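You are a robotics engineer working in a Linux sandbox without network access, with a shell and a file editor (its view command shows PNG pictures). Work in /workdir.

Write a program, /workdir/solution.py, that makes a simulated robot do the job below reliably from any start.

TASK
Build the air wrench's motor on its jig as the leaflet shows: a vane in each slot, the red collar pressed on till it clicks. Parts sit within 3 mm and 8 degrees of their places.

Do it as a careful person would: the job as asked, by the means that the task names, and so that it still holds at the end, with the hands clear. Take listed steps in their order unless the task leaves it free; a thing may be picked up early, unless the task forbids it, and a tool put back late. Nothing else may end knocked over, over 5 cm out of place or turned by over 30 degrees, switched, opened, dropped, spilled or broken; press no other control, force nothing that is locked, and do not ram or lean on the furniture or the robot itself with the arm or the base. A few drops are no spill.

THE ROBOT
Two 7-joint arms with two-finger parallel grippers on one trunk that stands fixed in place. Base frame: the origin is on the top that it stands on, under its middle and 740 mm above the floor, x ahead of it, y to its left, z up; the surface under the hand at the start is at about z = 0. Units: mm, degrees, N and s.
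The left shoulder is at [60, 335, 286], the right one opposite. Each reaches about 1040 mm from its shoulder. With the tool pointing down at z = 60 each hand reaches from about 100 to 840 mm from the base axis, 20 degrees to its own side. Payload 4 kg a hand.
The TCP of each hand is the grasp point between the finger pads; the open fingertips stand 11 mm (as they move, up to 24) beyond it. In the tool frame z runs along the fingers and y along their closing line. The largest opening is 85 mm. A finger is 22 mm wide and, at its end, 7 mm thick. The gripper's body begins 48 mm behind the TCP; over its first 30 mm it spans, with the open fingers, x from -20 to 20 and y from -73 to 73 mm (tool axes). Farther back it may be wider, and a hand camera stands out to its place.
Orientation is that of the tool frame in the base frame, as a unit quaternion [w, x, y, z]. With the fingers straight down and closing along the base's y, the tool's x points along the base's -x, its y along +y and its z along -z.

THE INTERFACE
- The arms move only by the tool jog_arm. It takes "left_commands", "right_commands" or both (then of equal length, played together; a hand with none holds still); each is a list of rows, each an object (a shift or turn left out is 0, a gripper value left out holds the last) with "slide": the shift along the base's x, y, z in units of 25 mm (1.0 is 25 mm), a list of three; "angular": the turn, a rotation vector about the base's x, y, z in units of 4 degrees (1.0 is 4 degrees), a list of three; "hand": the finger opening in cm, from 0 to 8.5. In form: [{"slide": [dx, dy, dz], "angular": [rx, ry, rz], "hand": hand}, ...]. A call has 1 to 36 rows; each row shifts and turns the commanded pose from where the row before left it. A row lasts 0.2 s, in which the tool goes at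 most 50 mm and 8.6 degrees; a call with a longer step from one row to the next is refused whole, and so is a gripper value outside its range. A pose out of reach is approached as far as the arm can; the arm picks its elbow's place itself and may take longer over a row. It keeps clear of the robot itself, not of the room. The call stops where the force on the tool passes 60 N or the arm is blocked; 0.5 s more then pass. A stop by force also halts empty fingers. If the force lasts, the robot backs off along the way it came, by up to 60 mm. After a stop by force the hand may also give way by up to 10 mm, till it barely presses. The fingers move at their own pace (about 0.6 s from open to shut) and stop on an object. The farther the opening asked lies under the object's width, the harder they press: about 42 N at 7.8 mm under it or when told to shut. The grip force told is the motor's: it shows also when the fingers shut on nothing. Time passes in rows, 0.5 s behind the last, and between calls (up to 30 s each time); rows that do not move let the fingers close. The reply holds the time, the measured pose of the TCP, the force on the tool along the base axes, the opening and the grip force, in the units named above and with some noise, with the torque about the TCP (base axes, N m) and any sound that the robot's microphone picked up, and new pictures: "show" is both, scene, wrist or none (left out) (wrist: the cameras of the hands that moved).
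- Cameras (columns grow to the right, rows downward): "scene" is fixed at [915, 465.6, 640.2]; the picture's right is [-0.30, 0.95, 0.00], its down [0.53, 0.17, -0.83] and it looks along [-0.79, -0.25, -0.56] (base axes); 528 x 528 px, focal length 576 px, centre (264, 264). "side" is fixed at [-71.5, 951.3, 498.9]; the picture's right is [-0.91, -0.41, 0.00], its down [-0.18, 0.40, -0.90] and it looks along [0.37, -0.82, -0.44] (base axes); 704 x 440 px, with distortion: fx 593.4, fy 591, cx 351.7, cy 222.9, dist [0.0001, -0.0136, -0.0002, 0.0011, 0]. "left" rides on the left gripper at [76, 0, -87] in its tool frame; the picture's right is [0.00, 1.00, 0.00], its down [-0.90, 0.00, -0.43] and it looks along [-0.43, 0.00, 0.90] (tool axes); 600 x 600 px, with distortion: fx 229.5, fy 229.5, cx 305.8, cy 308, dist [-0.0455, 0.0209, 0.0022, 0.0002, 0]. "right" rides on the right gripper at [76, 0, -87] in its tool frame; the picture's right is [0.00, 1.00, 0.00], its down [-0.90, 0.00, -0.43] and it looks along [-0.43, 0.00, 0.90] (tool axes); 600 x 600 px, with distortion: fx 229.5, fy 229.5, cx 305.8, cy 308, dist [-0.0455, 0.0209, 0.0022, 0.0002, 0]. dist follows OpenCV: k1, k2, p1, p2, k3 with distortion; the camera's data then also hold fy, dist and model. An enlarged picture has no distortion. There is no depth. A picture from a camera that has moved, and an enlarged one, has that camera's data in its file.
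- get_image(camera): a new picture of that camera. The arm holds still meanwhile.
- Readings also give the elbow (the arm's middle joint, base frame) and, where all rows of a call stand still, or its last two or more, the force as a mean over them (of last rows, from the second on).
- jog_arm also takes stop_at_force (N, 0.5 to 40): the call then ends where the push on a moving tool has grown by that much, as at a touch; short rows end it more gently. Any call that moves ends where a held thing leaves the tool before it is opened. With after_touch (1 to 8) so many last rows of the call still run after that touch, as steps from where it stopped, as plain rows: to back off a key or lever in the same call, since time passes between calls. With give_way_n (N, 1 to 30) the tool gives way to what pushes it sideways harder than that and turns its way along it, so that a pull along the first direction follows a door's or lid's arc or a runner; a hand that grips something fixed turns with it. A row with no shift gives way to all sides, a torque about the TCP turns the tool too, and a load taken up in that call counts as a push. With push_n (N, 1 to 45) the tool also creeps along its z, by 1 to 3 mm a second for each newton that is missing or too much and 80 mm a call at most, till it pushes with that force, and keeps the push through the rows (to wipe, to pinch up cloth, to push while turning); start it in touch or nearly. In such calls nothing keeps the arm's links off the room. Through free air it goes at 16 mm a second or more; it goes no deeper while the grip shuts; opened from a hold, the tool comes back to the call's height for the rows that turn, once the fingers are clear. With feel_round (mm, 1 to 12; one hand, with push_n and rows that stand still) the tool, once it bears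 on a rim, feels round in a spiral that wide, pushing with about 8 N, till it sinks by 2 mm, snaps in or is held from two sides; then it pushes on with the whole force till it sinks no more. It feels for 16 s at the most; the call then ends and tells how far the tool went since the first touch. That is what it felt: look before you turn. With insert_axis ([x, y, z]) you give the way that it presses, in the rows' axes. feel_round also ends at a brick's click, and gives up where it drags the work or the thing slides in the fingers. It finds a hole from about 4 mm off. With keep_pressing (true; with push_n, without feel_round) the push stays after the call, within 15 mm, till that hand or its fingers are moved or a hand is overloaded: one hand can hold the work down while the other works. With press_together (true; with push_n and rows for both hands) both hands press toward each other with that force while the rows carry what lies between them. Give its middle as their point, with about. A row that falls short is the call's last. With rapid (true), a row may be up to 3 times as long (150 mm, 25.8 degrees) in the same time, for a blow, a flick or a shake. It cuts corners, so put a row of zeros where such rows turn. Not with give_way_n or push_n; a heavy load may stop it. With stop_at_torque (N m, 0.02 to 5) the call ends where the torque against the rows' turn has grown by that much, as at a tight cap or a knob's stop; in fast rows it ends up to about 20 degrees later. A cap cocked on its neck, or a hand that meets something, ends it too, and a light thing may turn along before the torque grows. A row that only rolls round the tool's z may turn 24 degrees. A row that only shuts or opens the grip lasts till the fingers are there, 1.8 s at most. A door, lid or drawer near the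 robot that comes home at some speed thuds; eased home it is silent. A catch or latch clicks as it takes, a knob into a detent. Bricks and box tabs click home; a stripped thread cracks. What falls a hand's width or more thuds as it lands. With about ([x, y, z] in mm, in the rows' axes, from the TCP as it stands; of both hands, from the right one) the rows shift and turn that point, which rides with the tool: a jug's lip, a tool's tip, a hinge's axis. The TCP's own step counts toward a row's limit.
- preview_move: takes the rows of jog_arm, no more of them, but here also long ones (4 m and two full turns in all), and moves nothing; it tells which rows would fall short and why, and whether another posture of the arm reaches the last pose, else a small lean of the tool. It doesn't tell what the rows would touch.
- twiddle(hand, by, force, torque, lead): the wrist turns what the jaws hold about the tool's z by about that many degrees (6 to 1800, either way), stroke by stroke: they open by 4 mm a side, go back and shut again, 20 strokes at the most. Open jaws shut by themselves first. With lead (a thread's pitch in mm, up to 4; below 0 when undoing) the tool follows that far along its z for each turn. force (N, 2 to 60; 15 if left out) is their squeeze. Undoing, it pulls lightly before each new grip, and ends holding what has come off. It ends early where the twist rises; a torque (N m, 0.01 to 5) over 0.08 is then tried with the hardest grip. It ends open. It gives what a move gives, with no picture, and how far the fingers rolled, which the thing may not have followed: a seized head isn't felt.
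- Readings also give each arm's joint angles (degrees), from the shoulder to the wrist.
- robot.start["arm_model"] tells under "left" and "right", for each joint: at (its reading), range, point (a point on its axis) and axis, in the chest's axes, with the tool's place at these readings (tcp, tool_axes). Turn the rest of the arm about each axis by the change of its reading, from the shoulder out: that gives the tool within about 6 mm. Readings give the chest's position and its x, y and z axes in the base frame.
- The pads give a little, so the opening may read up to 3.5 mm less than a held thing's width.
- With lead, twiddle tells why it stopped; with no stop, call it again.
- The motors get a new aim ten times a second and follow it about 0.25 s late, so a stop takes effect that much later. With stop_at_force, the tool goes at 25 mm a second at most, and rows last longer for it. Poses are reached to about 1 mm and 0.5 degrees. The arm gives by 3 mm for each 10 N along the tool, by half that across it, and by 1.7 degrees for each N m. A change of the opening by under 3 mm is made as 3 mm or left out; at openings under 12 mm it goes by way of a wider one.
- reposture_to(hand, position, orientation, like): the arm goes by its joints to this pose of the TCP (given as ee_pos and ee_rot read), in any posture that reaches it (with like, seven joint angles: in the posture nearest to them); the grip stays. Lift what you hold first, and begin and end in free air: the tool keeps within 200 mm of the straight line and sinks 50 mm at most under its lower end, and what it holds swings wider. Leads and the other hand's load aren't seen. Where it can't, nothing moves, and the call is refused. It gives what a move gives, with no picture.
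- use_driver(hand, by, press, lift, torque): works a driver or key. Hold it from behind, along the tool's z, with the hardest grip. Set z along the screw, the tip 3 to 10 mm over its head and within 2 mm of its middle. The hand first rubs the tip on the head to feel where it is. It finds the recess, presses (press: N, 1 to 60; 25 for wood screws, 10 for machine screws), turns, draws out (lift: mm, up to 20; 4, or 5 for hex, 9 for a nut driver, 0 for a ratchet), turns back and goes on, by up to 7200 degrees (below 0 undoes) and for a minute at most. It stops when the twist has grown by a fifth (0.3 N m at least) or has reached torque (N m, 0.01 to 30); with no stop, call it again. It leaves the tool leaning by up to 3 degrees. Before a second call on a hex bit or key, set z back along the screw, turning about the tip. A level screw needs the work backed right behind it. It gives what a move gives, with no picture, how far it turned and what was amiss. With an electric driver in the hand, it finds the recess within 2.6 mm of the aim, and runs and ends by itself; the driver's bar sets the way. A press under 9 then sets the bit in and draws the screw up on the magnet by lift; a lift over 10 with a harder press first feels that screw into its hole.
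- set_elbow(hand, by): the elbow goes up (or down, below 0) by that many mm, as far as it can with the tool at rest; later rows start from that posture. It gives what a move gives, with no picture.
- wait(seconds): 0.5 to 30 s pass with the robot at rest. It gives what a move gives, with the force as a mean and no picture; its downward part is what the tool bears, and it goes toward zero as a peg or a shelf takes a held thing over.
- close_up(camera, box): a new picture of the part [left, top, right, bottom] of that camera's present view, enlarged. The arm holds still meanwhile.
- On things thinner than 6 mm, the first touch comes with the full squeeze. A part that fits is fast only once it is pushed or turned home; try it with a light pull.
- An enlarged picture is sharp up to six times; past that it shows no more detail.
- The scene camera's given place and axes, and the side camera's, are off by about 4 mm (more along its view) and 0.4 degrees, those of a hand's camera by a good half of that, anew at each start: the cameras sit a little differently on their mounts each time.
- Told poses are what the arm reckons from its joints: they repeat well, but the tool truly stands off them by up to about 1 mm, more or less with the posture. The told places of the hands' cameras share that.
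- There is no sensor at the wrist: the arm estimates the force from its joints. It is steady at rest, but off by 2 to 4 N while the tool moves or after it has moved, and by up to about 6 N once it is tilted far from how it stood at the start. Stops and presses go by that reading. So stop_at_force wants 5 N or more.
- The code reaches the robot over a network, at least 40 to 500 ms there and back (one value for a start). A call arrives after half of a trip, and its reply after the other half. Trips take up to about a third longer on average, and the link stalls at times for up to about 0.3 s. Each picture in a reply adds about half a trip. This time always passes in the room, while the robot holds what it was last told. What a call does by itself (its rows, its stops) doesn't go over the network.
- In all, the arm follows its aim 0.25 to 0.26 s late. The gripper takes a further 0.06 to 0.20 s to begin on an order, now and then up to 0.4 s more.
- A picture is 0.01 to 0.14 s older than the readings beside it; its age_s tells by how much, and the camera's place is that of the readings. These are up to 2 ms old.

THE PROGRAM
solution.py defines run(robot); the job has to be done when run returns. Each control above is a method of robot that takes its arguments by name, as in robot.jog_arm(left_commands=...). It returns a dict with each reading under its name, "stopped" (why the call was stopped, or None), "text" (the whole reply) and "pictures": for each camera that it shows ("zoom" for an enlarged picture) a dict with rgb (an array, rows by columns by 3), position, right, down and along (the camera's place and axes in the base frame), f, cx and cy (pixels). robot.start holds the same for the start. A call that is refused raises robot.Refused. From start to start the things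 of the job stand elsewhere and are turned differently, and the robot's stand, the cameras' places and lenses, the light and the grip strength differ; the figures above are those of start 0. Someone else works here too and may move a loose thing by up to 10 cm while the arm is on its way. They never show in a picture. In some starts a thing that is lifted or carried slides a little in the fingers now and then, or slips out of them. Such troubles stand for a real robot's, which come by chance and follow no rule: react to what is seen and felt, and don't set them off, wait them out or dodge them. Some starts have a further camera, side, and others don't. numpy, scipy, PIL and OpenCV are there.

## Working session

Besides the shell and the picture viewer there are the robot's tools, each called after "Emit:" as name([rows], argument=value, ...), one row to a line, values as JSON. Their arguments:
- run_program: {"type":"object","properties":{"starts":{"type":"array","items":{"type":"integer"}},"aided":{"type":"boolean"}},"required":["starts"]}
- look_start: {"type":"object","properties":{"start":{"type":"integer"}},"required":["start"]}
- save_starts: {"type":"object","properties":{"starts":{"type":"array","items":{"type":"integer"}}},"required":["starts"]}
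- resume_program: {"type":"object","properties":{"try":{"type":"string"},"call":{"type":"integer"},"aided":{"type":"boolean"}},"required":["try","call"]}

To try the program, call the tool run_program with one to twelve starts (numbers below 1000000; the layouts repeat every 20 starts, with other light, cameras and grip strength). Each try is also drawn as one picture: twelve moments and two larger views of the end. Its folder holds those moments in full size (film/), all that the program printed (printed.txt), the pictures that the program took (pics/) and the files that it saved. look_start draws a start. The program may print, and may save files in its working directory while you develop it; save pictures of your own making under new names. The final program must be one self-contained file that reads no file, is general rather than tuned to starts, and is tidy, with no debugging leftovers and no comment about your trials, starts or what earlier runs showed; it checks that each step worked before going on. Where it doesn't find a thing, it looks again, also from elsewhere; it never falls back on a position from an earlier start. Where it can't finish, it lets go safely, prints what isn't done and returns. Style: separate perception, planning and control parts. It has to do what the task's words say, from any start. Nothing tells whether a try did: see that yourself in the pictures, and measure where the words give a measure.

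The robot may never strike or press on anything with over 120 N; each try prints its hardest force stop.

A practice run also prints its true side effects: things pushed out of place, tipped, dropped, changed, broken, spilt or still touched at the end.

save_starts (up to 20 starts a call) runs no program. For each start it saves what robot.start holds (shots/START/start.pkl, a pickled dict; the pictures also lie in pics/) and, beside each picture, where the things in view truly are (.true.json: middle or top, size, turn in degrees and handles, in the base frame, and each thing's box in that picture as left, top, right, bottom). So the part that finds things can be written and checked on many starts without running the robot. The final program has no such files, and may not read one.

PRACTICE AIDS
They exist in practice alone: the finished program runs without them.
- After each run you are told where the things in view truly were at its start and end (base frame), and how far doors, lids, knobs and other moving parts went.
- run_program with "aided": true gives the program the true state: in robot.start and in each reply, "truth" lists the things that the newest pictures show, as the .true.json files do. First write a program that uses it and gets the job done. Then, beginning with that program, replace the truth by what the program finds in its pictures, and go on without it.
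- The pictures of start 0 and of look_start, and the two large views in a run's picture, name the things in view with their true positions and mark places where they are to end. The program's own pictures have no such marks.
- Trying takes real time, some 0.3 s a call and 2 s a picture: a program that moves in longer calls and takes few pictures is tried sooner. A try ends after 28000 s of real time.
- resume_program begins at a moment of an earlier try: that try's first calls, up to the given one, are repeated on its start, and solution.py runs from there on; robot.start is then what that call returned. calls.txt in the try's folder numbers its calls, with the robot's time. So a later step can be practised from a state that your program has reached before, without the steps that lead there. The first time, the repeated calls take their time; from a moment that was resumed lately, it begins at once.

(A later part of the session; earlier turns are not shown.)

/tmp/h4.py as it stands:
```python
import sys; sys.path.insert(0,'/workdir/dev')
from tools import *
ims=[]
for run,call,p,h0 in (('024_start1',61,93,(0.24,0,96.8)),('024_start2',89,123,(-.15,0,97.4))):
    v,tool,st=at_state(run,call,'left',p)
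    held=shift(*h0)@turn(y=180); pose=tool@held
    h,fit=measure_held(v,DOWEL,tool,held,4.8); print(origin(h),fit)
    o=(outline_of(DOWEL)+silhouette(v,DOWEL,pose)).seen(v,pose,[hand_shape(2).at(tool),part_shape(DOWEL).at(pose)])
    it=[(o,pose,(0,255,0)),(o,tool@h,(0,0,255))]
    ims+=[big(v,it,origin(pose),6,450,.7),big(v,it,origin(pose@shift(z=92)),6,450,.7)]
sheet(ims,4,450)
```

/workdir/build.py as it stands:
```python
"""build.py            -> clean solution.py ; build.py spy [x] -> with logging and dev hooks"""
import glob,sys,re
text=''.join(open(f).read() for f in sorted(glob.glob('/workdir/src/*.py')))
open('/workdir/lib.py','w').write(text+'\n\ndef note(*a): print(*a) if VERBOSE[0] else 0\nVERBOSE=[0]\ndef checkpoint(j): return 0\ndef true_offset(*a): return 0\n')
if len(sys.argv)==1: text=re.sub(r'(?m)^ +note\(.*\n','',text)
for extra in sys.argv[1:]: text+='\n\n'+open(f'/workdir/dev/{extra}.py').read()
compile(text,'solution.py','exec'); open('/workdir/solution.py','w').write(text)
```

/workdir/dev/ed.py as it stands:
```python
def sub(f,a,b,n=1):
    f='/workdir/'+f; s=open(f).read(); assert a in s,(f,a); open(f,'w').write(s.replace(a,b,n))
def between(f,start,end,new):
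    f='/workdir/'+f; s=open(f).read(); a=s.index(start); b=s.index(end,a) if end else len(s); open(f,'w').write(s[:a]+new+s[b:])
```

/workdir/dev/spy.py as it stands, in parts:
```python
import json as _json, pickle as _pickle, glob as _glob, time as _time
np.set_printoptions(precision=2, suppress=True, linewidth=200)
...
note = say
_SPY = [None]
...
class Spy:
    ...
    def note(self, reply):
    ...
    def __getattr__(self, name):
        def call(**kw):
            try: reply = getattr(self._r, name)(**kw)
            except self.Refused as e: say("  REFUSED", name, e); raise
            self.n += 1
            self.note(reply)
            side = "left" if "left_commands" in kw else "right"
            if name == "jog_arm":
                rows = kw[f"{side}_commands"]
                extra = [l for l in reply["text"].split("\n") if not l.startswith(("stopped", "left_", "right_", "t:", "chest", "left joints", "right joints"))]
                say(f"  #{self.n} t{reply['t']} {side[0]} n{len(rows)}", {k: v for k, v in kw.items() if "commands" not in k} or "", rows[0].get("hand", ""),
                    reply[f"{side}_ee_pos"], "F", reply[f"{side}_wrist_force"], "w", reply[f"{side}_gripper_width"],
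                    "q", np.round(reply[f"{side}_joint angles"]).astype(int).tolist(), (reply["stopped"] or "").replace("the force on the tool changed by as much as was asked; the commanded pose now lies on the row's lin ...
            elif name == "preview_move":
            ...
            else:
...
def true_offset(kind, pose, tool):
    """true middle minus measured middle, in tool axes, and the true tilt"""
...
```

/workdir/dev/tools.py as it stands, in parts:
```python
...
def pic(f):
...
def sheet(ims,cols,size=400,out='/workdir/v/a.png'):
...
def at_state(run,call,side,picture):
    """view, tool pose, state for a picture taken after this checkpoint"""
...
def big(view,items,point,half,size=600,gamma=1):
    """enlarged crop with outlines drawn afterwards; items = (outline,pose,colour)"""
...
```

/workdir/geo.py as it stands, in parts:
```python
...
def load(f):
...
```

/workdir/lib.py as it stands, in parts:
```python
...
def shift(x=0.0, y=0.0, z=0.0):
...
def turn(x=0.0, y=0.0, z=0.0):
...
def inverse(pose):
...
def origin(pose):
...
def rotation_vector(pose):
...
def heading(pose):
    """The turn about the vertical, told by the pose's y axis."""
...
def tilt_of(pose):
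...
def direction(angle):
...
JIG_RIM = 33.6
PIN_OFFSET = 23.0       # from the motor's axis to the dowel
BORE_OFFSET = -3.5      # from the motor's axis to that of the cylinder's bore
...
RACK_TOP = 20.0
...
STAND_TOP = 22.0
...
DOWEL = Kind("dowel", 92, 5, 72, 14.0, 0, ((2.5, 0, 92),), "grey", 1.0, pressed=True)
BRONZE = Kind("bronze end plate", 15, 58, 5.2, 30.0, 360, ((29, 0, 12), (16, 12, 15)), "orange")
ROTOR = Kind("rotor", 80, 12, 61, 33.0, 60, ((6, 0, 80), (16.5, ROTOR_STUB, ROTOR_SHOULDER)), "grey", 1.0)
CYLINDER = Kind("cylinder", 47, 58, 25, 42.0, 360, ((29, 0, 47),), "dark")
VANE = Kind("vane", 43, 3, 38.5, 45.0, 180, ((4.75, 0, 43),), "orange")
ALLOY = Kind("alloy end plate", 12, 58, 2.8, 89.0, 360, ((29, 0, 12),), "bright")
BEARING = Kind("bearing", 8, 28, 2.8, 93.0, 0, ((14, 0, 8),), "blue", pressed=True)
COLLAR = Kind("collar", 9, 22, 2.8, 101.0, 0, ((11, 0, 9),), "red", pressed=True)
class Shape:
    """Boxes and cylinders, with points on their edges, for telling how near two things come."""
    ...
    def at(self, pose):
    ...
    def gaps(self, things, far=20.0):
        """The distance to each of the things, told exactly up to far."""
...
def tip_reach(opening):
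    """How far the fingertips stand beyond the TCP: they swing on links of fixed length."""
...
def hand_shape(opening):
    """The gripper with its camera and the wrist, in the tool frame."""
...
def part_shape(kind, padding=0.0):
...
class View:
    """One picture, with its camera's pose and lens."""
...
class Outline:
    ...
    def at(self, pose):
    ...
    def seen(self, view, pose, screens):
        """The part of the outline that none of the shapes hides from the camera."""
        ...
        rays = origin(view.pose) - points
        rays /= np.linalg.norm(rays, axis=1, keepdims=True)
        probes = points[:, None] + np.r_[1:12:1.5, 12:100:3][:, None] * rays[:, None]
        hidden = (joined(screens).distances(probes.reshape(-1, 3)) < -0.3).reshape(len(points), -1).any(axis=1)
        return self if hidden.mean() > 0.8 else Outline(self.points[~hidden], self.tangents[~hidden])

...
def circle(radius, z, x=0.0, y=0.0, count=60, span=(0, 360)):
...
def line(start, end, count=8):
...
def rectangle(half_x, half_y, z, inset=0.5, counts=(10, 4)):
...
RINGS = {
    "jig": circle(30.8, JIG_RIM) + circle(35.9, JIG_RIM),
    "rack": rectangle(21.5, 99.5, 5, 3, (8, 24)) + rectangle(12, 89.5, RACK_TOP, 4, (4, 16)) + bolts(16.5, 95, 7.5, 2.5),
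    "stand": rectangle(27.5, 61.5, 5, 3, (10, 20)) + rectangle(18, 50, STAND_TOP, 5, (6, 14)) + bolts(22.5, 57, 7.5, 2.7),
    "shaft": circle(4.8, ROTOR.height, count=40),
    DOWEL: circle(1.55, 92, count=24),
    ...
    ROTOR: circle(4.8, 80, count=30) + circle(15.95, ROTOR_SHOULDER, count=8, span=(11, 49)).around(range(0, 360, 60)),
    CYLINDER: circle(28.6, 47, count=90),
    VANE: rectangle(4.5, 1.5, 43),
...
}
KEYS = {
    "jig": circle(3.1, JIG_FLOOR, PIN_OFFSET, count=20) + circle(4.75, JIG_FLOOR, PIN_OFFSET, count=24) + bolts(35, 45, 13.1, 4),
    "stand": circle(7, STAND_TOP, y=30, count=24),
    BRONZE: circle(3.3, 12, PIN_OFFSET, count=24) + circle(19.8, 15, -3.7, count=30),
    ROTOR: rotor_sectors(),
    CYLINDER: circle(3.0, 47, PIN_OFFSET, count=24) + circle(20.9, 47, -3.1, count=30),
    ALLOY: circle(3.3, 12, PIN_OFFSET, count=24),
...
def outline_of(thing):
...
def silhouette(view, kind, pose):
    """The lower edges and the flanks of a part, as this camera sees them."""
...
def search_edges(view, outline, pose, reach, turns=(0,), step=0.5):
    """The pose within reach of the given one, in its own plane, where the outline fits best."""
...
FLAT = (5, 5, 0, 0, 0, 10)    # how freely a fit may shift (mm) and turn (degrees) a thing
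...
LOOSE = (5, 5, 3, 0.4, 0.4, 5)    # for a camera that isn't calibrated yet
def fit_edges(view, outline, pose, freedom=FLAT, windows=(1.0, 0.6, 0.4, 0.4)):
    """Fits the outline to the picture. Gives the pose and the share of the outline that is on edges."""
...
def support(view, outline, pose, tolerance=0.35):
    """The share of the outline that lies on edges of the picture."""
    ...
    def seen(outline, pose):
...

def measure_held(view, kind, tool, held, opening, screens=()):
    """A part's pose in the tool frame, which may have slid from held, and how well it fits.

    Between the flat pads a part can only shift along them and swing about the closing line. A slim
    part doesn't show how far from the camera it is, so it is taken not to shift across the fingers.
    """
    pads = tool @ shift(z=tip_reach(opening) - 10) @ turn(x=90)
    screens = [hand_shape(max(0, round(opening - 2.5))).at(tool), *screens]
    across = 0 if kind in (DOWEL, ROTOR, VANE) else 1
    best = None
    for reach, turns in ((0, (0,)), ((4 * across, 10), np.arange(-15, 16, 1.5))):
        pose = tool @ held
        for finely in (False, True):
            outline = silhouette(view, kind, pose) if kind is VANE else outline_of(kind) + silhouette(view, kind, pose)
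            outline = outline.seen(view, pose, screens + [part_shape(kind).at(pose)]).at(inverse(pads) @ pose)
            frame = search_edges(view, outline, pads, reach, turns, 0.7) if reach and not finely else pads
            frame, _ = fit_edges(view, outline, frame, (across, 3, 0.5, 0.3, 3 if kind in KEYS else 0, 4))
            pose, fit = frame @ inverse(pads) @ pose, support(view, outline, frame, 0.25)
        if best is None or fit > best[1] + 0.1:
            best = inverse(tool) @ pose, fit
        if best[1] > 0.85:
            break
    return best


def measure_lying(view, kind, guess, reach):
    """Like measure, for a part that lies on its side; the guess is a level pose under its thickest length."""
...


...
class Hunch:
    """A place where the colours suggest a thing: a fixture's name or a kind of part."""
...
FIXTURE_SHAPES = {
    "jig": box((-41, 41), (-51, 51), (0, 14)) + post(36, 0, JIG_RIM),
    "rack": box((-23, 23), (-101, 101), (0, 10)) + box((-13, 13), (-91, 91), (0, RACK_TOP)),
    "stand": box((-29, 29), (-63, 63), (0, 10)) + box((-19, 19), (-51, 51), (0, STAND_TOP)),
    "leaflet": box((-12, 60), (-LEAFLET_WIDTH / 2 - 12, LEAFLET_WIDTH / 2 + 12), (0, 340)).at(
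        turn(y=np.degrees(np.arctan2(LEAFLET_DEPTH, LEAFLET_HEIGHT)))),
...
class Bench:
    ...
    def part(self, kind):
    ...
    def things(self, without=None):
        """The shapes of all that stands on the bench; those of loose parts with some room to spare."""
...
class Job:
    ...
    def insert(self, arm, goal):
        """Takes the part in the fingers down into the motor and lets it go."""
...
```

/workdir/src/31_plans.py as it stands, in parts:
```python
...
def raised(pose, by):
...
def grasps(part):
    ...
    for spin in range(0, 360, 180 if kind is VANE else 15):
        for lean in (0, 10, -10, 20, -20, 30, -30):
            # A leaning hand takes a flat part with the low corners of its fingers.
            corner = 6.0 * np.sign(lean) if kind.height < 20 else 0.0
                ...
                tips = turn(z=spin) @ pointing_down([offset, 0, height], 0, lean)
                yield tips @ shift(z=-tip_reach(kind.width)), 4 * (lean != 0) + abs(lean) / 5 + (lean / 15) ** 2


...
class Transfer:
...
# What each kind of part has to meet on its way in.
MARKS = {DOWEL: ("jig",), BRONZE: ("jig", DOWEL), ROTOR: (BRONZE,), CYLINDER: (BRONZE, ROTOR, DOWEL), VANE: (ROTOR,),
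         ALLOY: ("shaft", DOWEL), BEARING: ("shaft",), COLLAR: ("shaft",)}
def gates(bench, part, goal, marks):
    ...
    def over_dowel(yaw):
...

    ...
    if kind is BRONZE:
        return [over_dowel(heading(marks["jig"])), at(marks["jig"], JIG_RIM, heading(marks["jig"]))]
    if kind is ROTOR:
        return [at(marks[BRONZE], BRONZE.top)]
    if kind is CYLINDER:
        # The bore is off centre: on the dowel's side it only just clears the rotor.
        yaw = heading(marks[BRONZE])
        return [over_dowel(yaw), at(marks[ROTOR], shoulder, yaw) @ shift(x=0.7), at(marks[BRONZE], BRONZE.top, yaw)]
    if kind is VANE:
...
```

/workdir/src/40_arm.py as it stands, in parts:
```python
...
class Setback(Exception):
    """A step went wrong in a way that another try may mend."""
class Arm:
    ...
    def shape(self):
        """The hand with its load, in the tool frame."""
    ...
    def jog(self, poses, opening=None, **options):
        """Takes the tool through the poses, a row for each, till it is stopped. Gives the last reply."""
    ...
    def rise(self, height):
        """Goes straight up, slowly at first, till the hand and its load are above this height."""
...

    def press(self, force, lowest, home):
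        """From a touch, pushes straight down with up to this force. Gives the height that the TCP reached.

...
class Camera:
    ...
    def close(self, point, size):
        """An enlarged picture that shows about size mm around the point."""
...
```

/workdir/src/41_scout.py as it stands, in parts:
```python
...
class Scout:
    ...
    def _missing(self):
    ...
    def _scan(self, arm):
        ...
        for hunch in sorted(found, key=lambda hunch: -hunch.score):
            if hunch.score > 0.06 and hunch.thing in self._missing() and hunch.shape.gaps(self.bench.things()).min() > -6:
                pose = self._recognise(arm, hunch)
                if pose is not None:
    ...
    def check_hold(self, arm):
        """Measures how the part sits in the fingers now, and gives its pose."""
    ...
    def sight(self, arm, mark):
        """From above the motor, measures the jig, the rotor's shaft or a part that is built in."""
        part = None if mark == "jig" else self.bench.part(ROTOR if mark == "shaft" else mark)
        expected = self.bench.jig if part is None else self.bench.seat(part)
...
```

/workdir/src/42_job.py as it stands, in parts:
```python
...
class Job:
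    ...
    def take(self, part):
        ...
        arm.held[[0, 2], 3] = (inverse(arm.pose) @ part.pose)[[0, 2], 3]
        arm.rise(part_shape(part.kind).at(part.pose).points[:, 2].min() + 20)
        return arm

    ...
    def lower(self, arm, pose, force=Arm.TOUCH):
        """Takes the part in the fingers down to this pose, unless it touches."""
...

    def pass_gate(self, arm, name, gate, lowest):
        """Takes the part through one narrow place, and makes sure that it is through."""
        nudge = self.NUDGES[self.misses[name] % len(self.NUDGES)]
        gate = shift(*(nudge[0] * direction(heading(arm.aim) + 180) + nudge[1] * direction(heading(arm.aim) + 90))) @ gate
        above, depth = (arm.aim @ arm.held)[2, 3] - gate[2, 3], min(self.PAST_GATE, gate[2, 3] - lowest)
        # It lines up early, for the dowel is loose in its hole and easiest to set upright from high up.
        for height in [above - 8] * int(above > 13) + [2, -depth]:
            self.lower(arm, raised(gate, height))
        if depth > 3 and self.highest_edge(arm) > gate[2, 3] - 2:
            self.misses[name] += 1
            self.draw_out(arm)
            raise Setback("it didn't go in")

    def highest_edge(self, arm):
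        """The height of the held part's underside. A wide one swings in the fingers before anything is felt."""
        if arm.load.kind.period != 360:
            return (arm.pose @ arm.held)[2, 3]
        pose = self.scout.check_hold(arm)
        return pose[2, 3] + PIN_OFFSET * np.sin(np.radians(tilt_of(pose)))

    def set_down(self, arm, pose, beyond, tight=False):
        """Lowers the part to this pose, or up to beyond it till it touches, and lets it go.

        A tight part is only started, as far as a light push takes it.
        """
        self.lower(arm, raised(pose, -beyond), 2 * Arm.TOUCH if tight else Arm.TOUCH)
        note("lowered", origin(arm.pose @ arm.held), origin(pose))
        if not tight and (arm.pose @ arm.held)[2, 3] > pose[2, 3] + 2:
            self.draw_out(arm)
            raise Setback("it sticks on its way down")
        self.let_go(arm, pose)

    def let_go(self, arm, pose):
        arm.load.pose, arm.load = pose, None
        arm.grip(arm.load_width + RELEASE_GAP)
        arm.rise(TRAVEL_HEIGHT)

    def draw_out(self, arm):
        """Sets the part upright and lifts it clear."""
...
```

View /workdir/v/a.png

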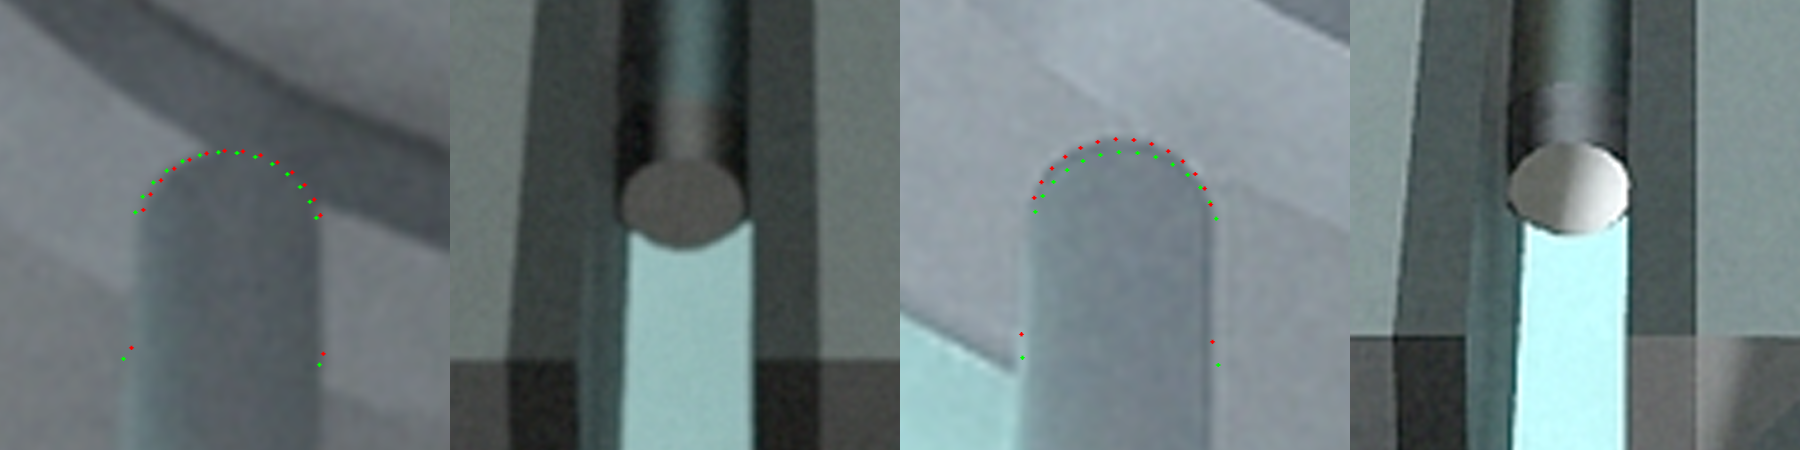

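```bash
cd /workdir && python3 - <<'E'
import sys; sys.path.insert(0,'dev')
from ed import *
sub('src/22_edges.py','''        rays /= np.linalg.norm(rays, axis=1, keepdims=True)
        probes = points[:, None] + np.r_[1:12:1.5, 12:100:3][:, None] * rays[:, None]
''','''        ranges = np.linalg.norm(rays, axis=1, keepdims=True)
        steps = np.minimum(np.r_[1:12:1.5, 12:100:3], ranges - 45)    # short of the camera's own housing
        probes = points[:, None] + (steps / ranges)[..., None] * rays[:, None]
''')
between('src/22_edges.py','def measure_held(','def measure_lying(','''def measure_held(view, kind, tool, held, opening, screens=()):
    """A part's pose in the tool frame, which may have slid from held, and how well it fits.

    Between the flat pads a part can only shift along them and swing about the closing line. One
    picture tells little about distance, so a shift across the fingers is the last thing believed.
    """
    pads = tool @ shift(x=held[0, 3] * (kind.height < 20), z=tip_reach(opening) - 3) @ turn(x=90)
    screens = [hand_shape(max(0, round(opening - 2.5))).at(tool), *screens]
    best = None
    for reach in ((0, 0), (0, 12), (5, 12))[:2 if kind in (DOWEL, VANE) else 3]:
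        pose = tool @ held
        for finely in (False, True):
            outline = silhouette(view, kind, pose) if kind is VANE else outline_of(kind) + silhouette(view, kind, pose)
            outline = outline.seen(view, pose, screens + [part_shape(kind).at(pose)]).at(inverse(pads) @ pose)
            frame = pads if finely or not any(reach) else search_edges(view, outline, pads, reach, np.arange(-15, 16, 1.5), 0.7)
            frame, _ = fit_edges(view, outline, frame, (reach[0] / 5, 3, 0.5, 0.3, 3 if kind in KEYS else 0, 4))
            pose, fit = frame @ inverse(pads) @ pose, support(view, outline, frame, 0.25)
        if best is None or fit > best[1] + 0.12:
            best = inverse(tool) @ pose, fit
        if best[1] > 0.85:
            break
    return best


''')
sub('src/22_edges.py',''' + rectangle(12, 89.5, RACK_TOP, 4, (4, 16))''','')
sub('src/22_edges.py',''' + rectangle(18, 50, STAND_TOP, 5, (6, 14))''','')
E
python3 build.py spy; python3 /tmp/h4.py
cat > /tmp/h5.py <<'E'
import sys; sys.path.insert(0,'/workdir/dev')
from tools import *
ims=[]
def held_of(logged,mv,lean,spin): 
    return shift(*(np.array(logged)-mv))@turn(y=180+lean)
for run,call,side,kind,ps,h0,lean in (('024_start2',186,'right',CYLINDER,(229,237,240),(-.49,0,44.3),0),('024_start2',129,'right',BRONZE,(170,176,181),(7.25,0,24.81),10),('024_start4',96,'right',BRONZE,(130,136,141,149),(8.59,0,26.03),20),('024_start2',160,'right',ROTOR,(204,),(-22.53,0,85.25),-20)):
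  for p in ps:
    v,tool,st=at_state(run,call,side,p)
    if p==ps[0]:
        lean=min((lean,-lean),key=lambda l:tilt_of(tool@turn(y=180+l)))
        held=shift(*h0)@turn(y=180+lean); held=held@turn(z=heading(st['fixtures']['jig'])+30*(kind is ROTOR)-heading(tool@held)); held0=held
    h,fit=measure_held(v,kind,tool,held,kind.width); print(kind.name,p,origin(h)-origin(held0),rotation_vector(h@inverse(held0)),round(fit,2))
    pose=tool@h
    o=(outline_of(kind)+silhouette(v,kind,pose)).seen(v,pose,[hand_shape(kind.width-2).at(tool),part_shape(kind).at(pose)])
    if p==ps[0]: ims+=[big(v,[(o,pose,(0,255,0))],origin(pose@shift(z=kind.height*.6)),38,900,.6)]
sheet(ims,2,900)
E
python3 /tmp/h5.py
```

```text
[-0.06  0.13 97.61] 0.8825926780700684
[-0.37 -0.11 98.83] 0.9837371706962585
cylinder 229 [-0.61 -0.15  1.05] [-0.05  0.78 -0.35] 0.89
cylinder 237 [-0.58 -0.15  1.05] [-0.03  0.8  -0.32] 0.9
cylinder 240 [-0.57 -0.15  1.06] [-0.04  0.82 -0.33] 0.91
bronze end plate 170 [ 0.03 -0.14  0.76] [0.05 0.19 0.06] 0.99
bronze end plate 176 [ 0.03 -0.13  0.77] [-0.04  0.19 -0.08] 0.98
bronze end plate 181 [ 0.03 -0.15  0.77] [ 0.01  0.21 -0.13] 0.87
bronze end plate 130 [-0.11  0.01  1.74] [-0.06 -0.6   0.23] 0.75
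bronze end plate 136 [-0.12  0.03  1.76] [-0.12 -0.61  0.23] 0.69
bronze end plate 141 [-0.64  0.09  2.04] [-0.09 -3.67  0.47] 0.68
bronze end plate 149 [-0.46  0.06  1.49] [-0.34 -4.77  0.29] 0.85
rotor 204 [-0.03  0.24  0.54] [-0.13 -0.03 -0.62] 0.93
```

View /workdir/v/a.png

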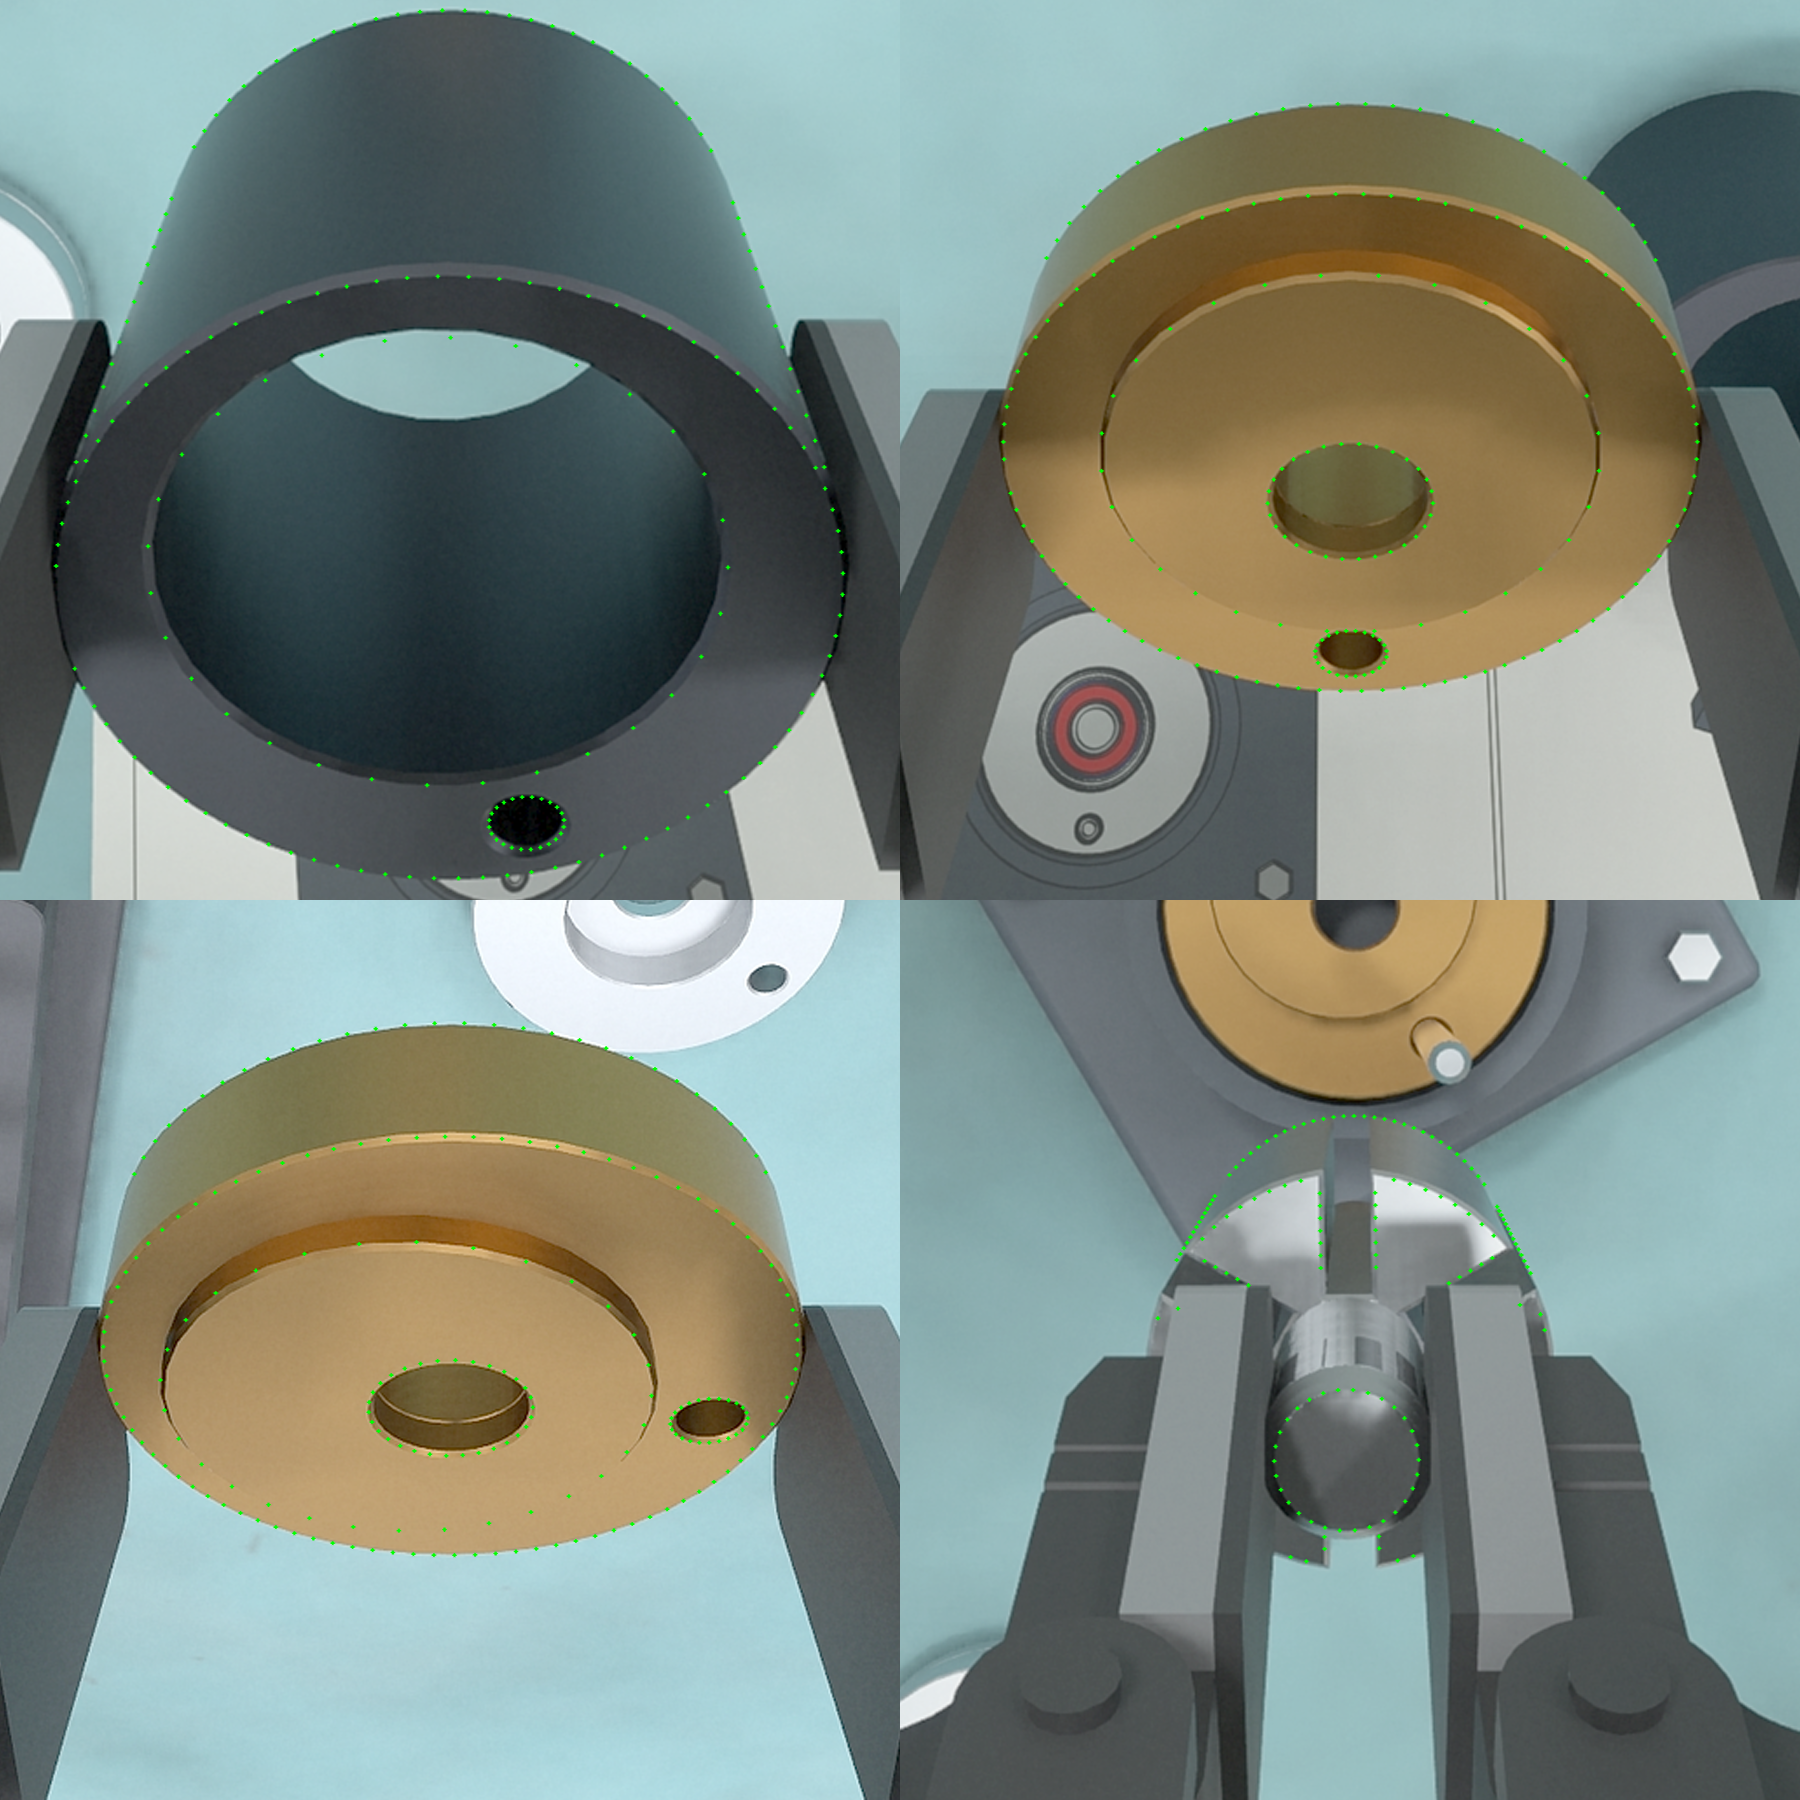

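```bash
cd /workdir && python3 - <<'E'
import sys; sys.path.insert(0,'dev')
from ed import *
sub('src/22_edges.py','circle(20.9, 47, -3.1, count=30)','circle(21.2, 47, BORE_OFFSET, count=30)')
sub('src/22_edges.py','CYLINDER: circle(28.6, 47, count=90)','CYLINDER: circle(28.45, 47, count=90)')
sub('src/22_edges.py','circle(19.8, 15, -3.7, count=30)','circle(19.8, 15, BORE_OFFSET, count=30)')
sub('src/22_edges.py','''KEYS = {
''','''RINGS["plate"] = RINGS[BRONZE]
KEYS = {
''')
# plans
sub('src/31_plans.py','''MARKS = {DOWEL: ("jig",), BRONZE: ("jig", DOWEL), ROTOR: (BRONZE,), CYLINDER: (BRONZE, ROTOR, DOWEL), VANE: (ROTOR,),''',
 '''MARKS = {DOWEL: ("jig",), BRONZE: ("jig", DOWEL), ROTOR: ("plate",), CYLINDER: ("plate", ROTOR, DOWEL), VANE: (ROTOR,),''')
sub('src/31_plans.py','''        return [over_dowel(heading(marks["jig"])), at(marks["jig"], JIG_RIM, heading(marks["jig"]))]
    if kind is ROTOR:
        return [at(marks[BRONZE], BRONZE.top)]
    if kind is CYLINDER:
        # The bore is off centre: on the dowel's side it only just clears the rotor.
        yaw = heading(marks[BRONZE])
        return [over_dowel(yaw), at(marks[ROTOR], shoulder, yaw) @ shift(x=0.7), at(marks[BRONZE], BRONZE.top, yaw)]''',
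'''        return [over_dowel(heading(goal)), at(marks["jig"], JIG_RIM)]
    if kind is ROTOR:
        return [at(marks["plate"], BRONZE.top)]
    if kind is CYLINDER:
        # The bore is off centre: on the dowel's side it only just clears the rotor.
        return [over_dowel(heading(goal)), at(marks[ROTOR], shoulder) @ shift(x=0.7), at(marks["plate"], BRONZE.top)]''')
sub('src/31_plans.py','''                yield tips @ shift(z=-tip_reach(kind.width)), 4 * (lean != 0) + abs(lean) / 5 + (lean / 15) ** 2
''','''                yield tips @ shift(z=-tip_reach(kind.width)), swing + 4 * (lean != 0) + abs(lean) / 5 + (lean / 15) ** 2
''')
sub('src/31_plans.py','''        for lean in (0, 10, -10, 20, -20, 30, -30):
''','''        # With its hole on the closing line, a part can't swing in the fingers if it misses the dowel.
        swing = 5 * abs(direction(spin)[0]) if kind.period == 360 else 0.0
        for lean in (0, 10, -10, 20, -20, 30, -30):
''')
# scout
sub('src/41_scout.py','''self.bench.part(ROTOR if mark == "shaft" else mark)''','''self.bench.part({"shaft": ROTOR, "plate": BRONZE}.get(mark, mark))''')
sub('src/41_scout.py','''            if hunch.score > 0.06 and hunch.thing in self._missing() and hunch.shape.gaps(self.bench.things()).min() > -6:
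''','''            missing = self._missing()
            if hunch.lying and any(thing in FIXTURE_SHAPES for thing in missing):
                continue    # a fixture can look like a lying part
            if hunch.score > 0.06 and hunch.thing in missing and hunch.shape.gaps(self.bench.things()).min() > -6:
''')
# arm
sub('src/40_arm.py','''    def press(self, force, lowest, home):''','''    def feel_round(self):
        """From a touch, lets the load find its way down in a small spiral."""
        self.jog([self.aim] * 2, push_n=10.0, feel_round=3.0, insert_axis=[0, 0, -1])
        self.aim, self._readings = raised(self.pose, -10 * self.AXIAL_GIVE), 0

    def press(self, force, lowest, home):''')
# job
between('src/42_job.py','    def pass_gate(','    def let_go(','''    def pass_gate(self, arm, name, gate, lowest):
        """Takes the part through one narrow place, and makes sure that it is through."""
        nudge = self.NUDGES[self.misses[name] % len(self.NUDGES)]
        gate = shift(*(nudge[0] * direction(heading(arm.aim) + 180) + nudge[1] * direction(heading(arm.aim) + 90))) @ gate
        above, last = (arm.aim @ arm.held)[2, 3] - gate[2, 3], gate[2, 3] - lowest < self.PAST_GATE
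        # It lines up early, for the dowel is loose in its hole and easiest to set upright from high up.
        for height in [above - 8] * int(above > 13) + [2] + [-self.PAST_GATE] * (not last):
            self.lower(arm, raised(gate, height))
        if not last and self.highest_edge(arm) > gate[2, 3] - 1.8:
            self.misses[name] += 1
            self.draw_out(arm)
            raise Setback("it didn't go in")

    def highest_edge(self, arm):
        """The height of the held part's underside. A wide one swings in the fingers before anything is felt."""
        if arm.load.kind.period != 360:
            return (arm.pose @ arm.held)[2, 3]
        pose = self.scout.check_hold(arm)
        return pose[2, 3] + PIN_OFFSET * np.sin(np.radians(tilt_of(pose)))

    def set_down(self, arm, pose, beyond, tight=False):
        """Lowers the part to this pose, or up to beyond it till it touches, and lets it go.

        A tight part is only started, as far as a light push takes it.
        """
        self.lower(arm, raised(pose, -beyond), 2 * Arm.TOUCH if tight else Arm.TOUCH)
        note("lowered", origin(arm.pose @ arm.held), origin(pose))
        if not tight and self.highest_edge(arm) > pose[2, 3] + 1.5:
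            arm.feel_round()
            note("felt", origin(arm.pose @ arm.held), origin(pose))
            if self.highest_edge(arm) > pose[2, 3] + 1.5:
                self.misses["seat"] += 1
                self.draw_out(arm)
                raise Setback("it sticks on its way down")
        self.let_go(arm, pose)

''')
sub('src/42_job.py','''        arm.rise(part_shape(part.kind).at(part.pose).points[:, 2].min() + 20)
''','''        note("ref", reference(self, arm))
        arm.rise(part_shape(part.kind).at(part.pose).points[:, 2].min() + 20)
''')
sub('build.py',"def true_offset(*a): return 0","def true_offset(*a): return 0\\ndef reference(*a): return 0")
sub('dev/spy.py','''            self.note(reply)
            side =''','''            self.note(reply)
            for cam, p in (reply.get("pictures") or {}).items(): p["file"] = _os.path.abspath(max(_glob.glob(f"pics/*_{cam}.png"), key=lambda f: int(f[5:].split("_")[0])))
            side =''')
sub('dev/spy.py','import json as _json,','import os as _os, json as _json,')
open('dev/spy.py','a').write('''

def reference(job, arm):
    kind = arm.load.kind
    if kind in (VANE, DOWEL): return None
    middle, radius = part_shape(kind).at(arm.pose @ arm.held).ball
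    held, fit = measure_held(arm.camera.close(middle, min(2 * radius + 25, 100)), kind, arm.pose, arm.held, arm.opening)
    return origin(held) - origin(arm.held), rotation_vector(held @ inverse(arm.held)), round(float(fit), 2)

_view_init = View.__init__
def _init(self, picture, correction, mat=None):
    _view_init(self, picture, correction, mat); self.source = (picture.get("file"), correction, self.mat)
View.__init__ = _init
def _plain(x):
    if isinstance(x, View): return ("view", *x.source)
    if isinstance(x, Kind): return ("kind", x.name)
    if isinstance(x, Shape): return ("shape", x.frames, x.halves, x.rounds)
    if isinstance(x, Hunch): return ("hunch", _plain(x.thing), x.pose, x.lying, x.score)
    if isinstance(x, list): return [_plain(each) for each in x]
    return x
_REC = open("fits.pkl", "ab"); _DEPTH = [0]
def _recorded(function):
    def call(*args):
        _DEPTH[0] += 1
        try: result = function(*args)
        finally: _DEPTH[0] -= 1
        if not _DEPTH[0]:
            _pickle.dump((function.__name__, _SPY[0].n, [_plain(a) for a in args], result, getattr(_SPY[0], "last_truth", None)), _REC); _REC.flush()
        return result
    return call
measure_held, measure_built, measure_lying, recognise = map(_recorded, (measure_held, measure_built, measure_lying, recognise))
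_measure = measure
def _measure5(view, thing, guess, reach, turns, screens, freedom): return _measure(view, thing, guess, reach, turns, screens, freedom)
_measure5.__name__ = "measure"
_measure5 = _recorded(_measure5)
def measure(view, thing, guess, reach, turns, screens=(), freedom=FLAT): return _measure5(view, thing, guess, reach, turns, screens, freedom)
''')
open('dev/tools.py','a').write('''
KINDS={k.name:k for k in (DOWEL,BRONZE,ROTOR,CYLINDER,VANE,ALLOY,BEARING,COLLAR)}
def _real(x):
    if isinstance(x,list): return [_real(e) for e in x]
    if isinstance(x,tuple) and x and isinstance(x[0],str):
        if x[0]=='view': v=View(pic(x[1]),x[2],x[3]); v.file=x[1]; return v
        if x[0]=='kind': return KINDS[x[1]]
        if x[0]=='shape': return Shape(x[1],x[2],x[3],[np.zeros((1,3))])
        if x[0]=='hunch': return Hunch(_real(x[1]),*x[2:])
    if isinstance(x,tuple) and x==LOOSE: return LOOSE
    return x
def fits(runs,fn=None,thing=None):
    """recorded perception calls: (run, call, name, args, result, truth)"""
    for f in sorted(glob.glob(f'/workdir/runs/{runs}*/fits.pkl')):
        with open(f,'rb') as s:
            while True:
                try: name,n,args,res,tr=pickle.load(s)
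                except EOFError: break
                t=args[1][1] if args[1][0]=='hunch' else args[1]; t=t if isinstance(t,str) else t[1]
                if (fn is None or name==fn) and (thing is None or t.startswith(thing)): yield f.split('/')[-2],n,name,_real(args),res,tr
''')
E
python3 build.py spy && python3 /tmp/h5.py | head -3; rm -f /tmp/o1; timeout 200 python3 /tmp/p1.py 0 2 4
```

```text
cylinder 229 [-0.54 -0.14  0.83] [-0.05  0.62 -0.4 ] 0.93
cylinder 237 [-0.52 -0.14  0.83] [-0.02  0.63 -0.32] 0.93
cylinder 240 [-0.51 -0.14  0.84] [-0.03  0.64 -0.31] 0.91
0 dowe:l3 bron:l17 roto:l1 cyli:l4 vane:l25 vane:l25 vane:l9 vane:l9 vane:r9 vane:r8 allo:r4 bear:r12/l10 coll:r8 9s
2 dowe:l2 bron:l18/l10 roto:r14/l20 cyli:r3 vane:r23 vane:r23 vane:r6 vane:r9 vane:r6 vane:r8 allo:r4 bear:r4 coll:r5 9s
4 dowe:r2 bron:r16/l20 roto:r0 cyli:r12/l10 vane:r23 vane:r23 vane:r7 vane:l11 vane:l11 vane:l8 allo:l5 bear:l4 coll:l6 9s
```

Emit:
run_program(starts=[0,1,2,4], aided=true)

```text
start 0: the program ran to its end; ended at 765 s after 493 calls; force stops 0; side effects: none; picture: runs/025_start0/film.png
truly, at the start (base frame, mm): long dowel middle [365.0, 410.0, 54.0], turned -90.0 degrees; bronze end plate middle [252.0, 486.0, 8.0], turned 124.0 degrees; slotted rotor middle [296.0, 549.0, 40.0], turned -134.0 degrees; motor cylinder middle [403.0, 177.0, 24.0], turned 111.0 degrees; fibre vane middle [250.0, 140.0, 30.0], turned -90.0 degrees; fibre vane middle [250.0, 110.0, 30.0], turned -90.0 degrees; fibre vane middle [250.0, 80.0, 30.0], turned -90.0 degrees; fibre vane middle [250.0, 50.0, 30.0], turned -90.0 degrees; fibre vane middle [250.0, 20.0, 30.0], turned -90.0 degrees; fibre vane middle [250.0, -10.0, 30.0], turned -90.0 degrees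; alloy end plate middle [368.0, -44.0, 6.0], turned -114.0 degrees; rotor bearing middle [185.0, 331.0, 4.0], turned -110.0 degrees; snap collar middle [150.0, -83.0, 5.0], turned -5.0 degrees; leaflet middle [575.0, 249.0, 133.0], turned -84.0 degrees
truly, at the end (base frame, mm): long dowel middle [318.0, 259.0, 60.0], turned -120.0 degrees; bronze end plate middle [295.0, 260.0, 38.0], turned -90.0 degrees; slotted rotor middle [295.0, 259.0, 73.0], turned 151.0 degrees; motor cylinder middle [295.0, 260.0, 66.0], turned -92.0 degrees; fibre vane middle [284.0, 253.0, 67.0], turned 30.0 degrees; fibre vane middle [284.0, 266.0, 67.0], turned -30.0 degrees; fibre vane middle [295.0, 247.0, 67.0], turned -90.0 degrees; fibre vane middle [295.0, 271.0, 67.0], turned 90.0 degrees; fibre vane middle [305.0, 253.0, 67.0], turned -29.0 degrees; fibre vane middle [305.0, 266.0, 67.0], turned 32.0 degrees; alloy end plate middle [295.0, 259.0, 95.0], turned -90.0 degrees; rotor bearing middle [295.0, 259.0, 97.0], turned -137.0 degrees; snap collar middle [295.0, 259.0, 106.0], turned -5.0 degrees
bronze end plate: it has slid too far in the fingers
cylinder: it isn't where it was
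The motor is built.

start 1: the program ran to its end; ended at 710 s after 465 calls; force stops 0; side effects: none; picture: runs/025_start1/film.png
truly, at the start (base frame, mm): long dowel middle [365.0, 310.0, 54.0], turned -90.0 degrees; bronze end plate middle [158.0, 142.0, 8.0], turned 23.0 degrees; slotted rotor middle [206.0, 450.0, 40.0], turned -36.0 degrees; motor cylinder middle [424.0, 164.0, 24.0], turned -157.0 degrees; fibre vane middle [250.0, 40.0, 30.0], turned -90.0 degrees; fibre vane middle [250.0, 10.0, 30.0], turned -90.0 degrees; fibre vane middle [250.0, -20.0, 30.0], turned -90.0 degrees; fibre vane middle [250.0, -50.0, 30.0], turned -90.0 degrees; fibre vane middle [250.0, -80.0, 30.0], turned -90.0 degrees; fibre vane middle [250.0, -110.0, 30.0], turned -90.0 degrees; alloy end plate middle [290.0, -256.0, 6.0], turned 174.0 degrees; rotor bearing middle [369.0, -10.0, 4.0], turned 85.0 degrees; snap collar middle [97.0, -42.0, 5.0], turned 149.0 degrees; leaflet middle [591.0, 134.0, 133.0], turned -86.0 degrees
truly, at the end (base frame, mm): long dowel middle [318.0, 161.0, 60.0], turned -119.0 degrees; bronze end plate middle [295.0, 161.0, 38.0], turned -89.0 degrees; slotted rotor middle [295.0, 161.0, 73.0], turned -90.0 degrees; motor cylinder middle [295.0, 161.0, 66.0], turned -90.0 degrees; alloy end plate middle [295.0, 161.0, 95.0], turned -87.0 degrees; rotor bearing middle [295.0, 161.0, 97.0], turned 102.0 degrees; snap collar middle [295.0, 161.0, 106.0], turned -166.0 degrees
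alloy end plate: it isn't where it was
The motor is built.

start 2: the program ran to its end; ended at 709 s after 531 calls; force stops 1, the hardest at 61 N; side effects: none; picture: runs/025_start2/film.png
truly, at the start (base frame, mm): long dowel middle [365.0, 310.0, 54.0], turned -90.0 degrees; bronze end plate middle [131.0, -10.0, 8.0], turned 95.0 degrees; slotted rotor middle [162.0, 379.0, 40.0], turned -31.0 degrees; motor cylinder middle [424.0, 228.0, 24.0], turned -158.0 degrees; fibre vane middle [250.0, 40.0, 30.0], turned -90.0 degrees; fibre vane middle [250.0, 10.0, 30.0], turned -90.0 degrees; fibre vane middle [250.0, -20.0, 30.0], turned -90.0 degrees; fibre vane middle [250.0, -50.0, 30.0], turned -90.0 degrees; fibre vane middle [250.0, -80.0, 30.0], turned -90.0 degrees; fibre vane middle [250.0, -110.0, 30.0], turned -90.0 degrees; alloy end plate middle [402.0, 27.0, 6.0], turned -52.0 degrees; rotor bearing middle [444.0, -176.0, 4.0], turned 177.0 degrees; snap collar middle [310.0, -114.0, 5.0], turned 69.0 degrees; leaflet middle [582.0, 238.0, 133.0], turned -90.0 degrees; tool oil tin middle [657.0, -400.0, 55.0], turned -76.0 degrees
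truly, at the end (base frame, mm): long dowel middle [318.0, 160.0, 60.0], turned -119.0 degrees; bronze end plate middle [295.0, 160.0, 38.0], turned -90.0 degrees; slotted rotor middle [290.0, 157.0, 85.0], turned -178.0 degrees; motor cylinder middle [295.0, 160.0, 66.0], turned -89.0 degrees; fibre vane middle [279.0, 161.0, 66.0], turned 0.0 degrees; fibre vane middle [285.0, 173.0, 66.0], turned -59.0 degrees; fibre vane middle [250.0, -20.0, 30.0], turned -88.0 degrees; fibre vane middle [299.0, 174.0, 67.0], turned -118.0 degrees; fibre vane middle [300.0, 148.0, 66.0], turned -60.0 degrees; fibre vane middle [305.0, 162.0, 66.0], turned 0.0 degrees; alloy end plate middle [287.0, 153.0, 106.0], turned -119.0 degrees; rotor bearing middle [283.0, 145.0, 120.0], turned 170.0 degrees; snap collar middle [310.0, -114.0, 5.0], turned 69.0 degrees
vane: the left arm didn't get through: stopped in row 4 (left hand): the held thing left the tool; the commanded pose is now the measured one
bearing: the right arm didn't get through: stopped in row 5 (right hand): the held thing left the tool; the commanded pose is now the measured one
bearing: it isn't home yet
bearing: it isn't home yet
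bearing: it isn't in the motor
Stopped: can't find the bearing.
Not built in: bearing, collar.

start 4: the program ran to its end; ended at 656 s after 495 calls; force stops 0; side effects: none; picture: runs/025_start4/film.png
truly, at the start (base frame, mm): long dowel middle [265.0, 260.0, 54.0], turned -90.0 degrees; bronze end plate middle [139.0, 215.0, 8.0], turned -170.0 degrees; slotted rotor middle [322.0, 175.0, 40.0], turned 31.0 degrees; motor cylinder middle [89.0, 123.0, 24.0], turned 168.0 degrees; fibre vane middle [150.0, -10.0, 30.0], turned -90.0 degrees; fibre vane middle [150.0, -40.0, 30.0], turned -90.0 degrees; fibre vane middle [150.0, -70.0, 30.0], turned -90.0 degrees; fibre vane middle [150.0, -100.0, 30.0], turned -90.0 degrees; fibre vane middle [150.0, -130.0, 30.0], turned -90.0 degrees; fibre vane middle [150.0, -160.0, 30.0], turned -90.0 degrees; alloy end plate middle [253.0, 19.0, 6.0], turned -109.0 degrees; rotor bearing middle [243.0, -69.0, 4.0], turned 72.0 degrees; snap collar middle [261.0, -175.0, 5.0], turned -57.0 degrees; leaflet middle [500.0, 112.0, 133.0], turned -89.0 degrees; tool oil tin middle [557.0, -450.0, 55.0], turned -76.0 degrees
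truly, at the end (base frame, mm): long dowel middle [219.0, 109.0, 60.0], turned -90.0 degrees; bronze end plate middle [195.0, 110.0, 38.0], turned -89.0 degrees; slotted rotor middle [196.0, 110.0, 73.0], turned 30.0 degrees; motor cylinder middle [196.0, 110.0, 66.0], turned -91.0 degrees; fibre vane middle [185.0, 104.0, 67.0], turned -150.0 degrees; fibre vane middle [185.0, 116.0, 67.0], turned 150.0 degrees; fibre vane middle [-18.0, 164.0, 2.0], turned -90.0 degrees; fibre vane middle [196.0, 122.0, 67.0], turned 90.0 degrees; fibre vane middle [150.0, -130.0, 30.0], turned -87.0 degrees; fibre vane middle [206.0, 116.0, 67.0], turned 31.0 degrees; alloy end plate middle [196.0, 110.0, 95.0], turned -92.0 degrees; rotor bearing middle [196.0, 110.0, 97.0], turned 136.0 degrees; snap collar middle [196.0, 110.0, 106.0], turned -44.0 degrees
bronze end plate: the right arm has no way there
vane: the left arm didn't get through: stopped in row 1 (left hand): the held thing left the tool; the commanded pose is now the measured one
vane: the left arm didn't get through: stopped in row 11 (left hand): the held thing left the tool; the commanded pose is now the measured one
alloy end plate: it didn't go in
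bearing: the left arm didn't get through: stopped in row 11 (left hand): the held thing left the tool; the commanded pose is now the measured one
collar: it isn't where it was
The motor is built.
```

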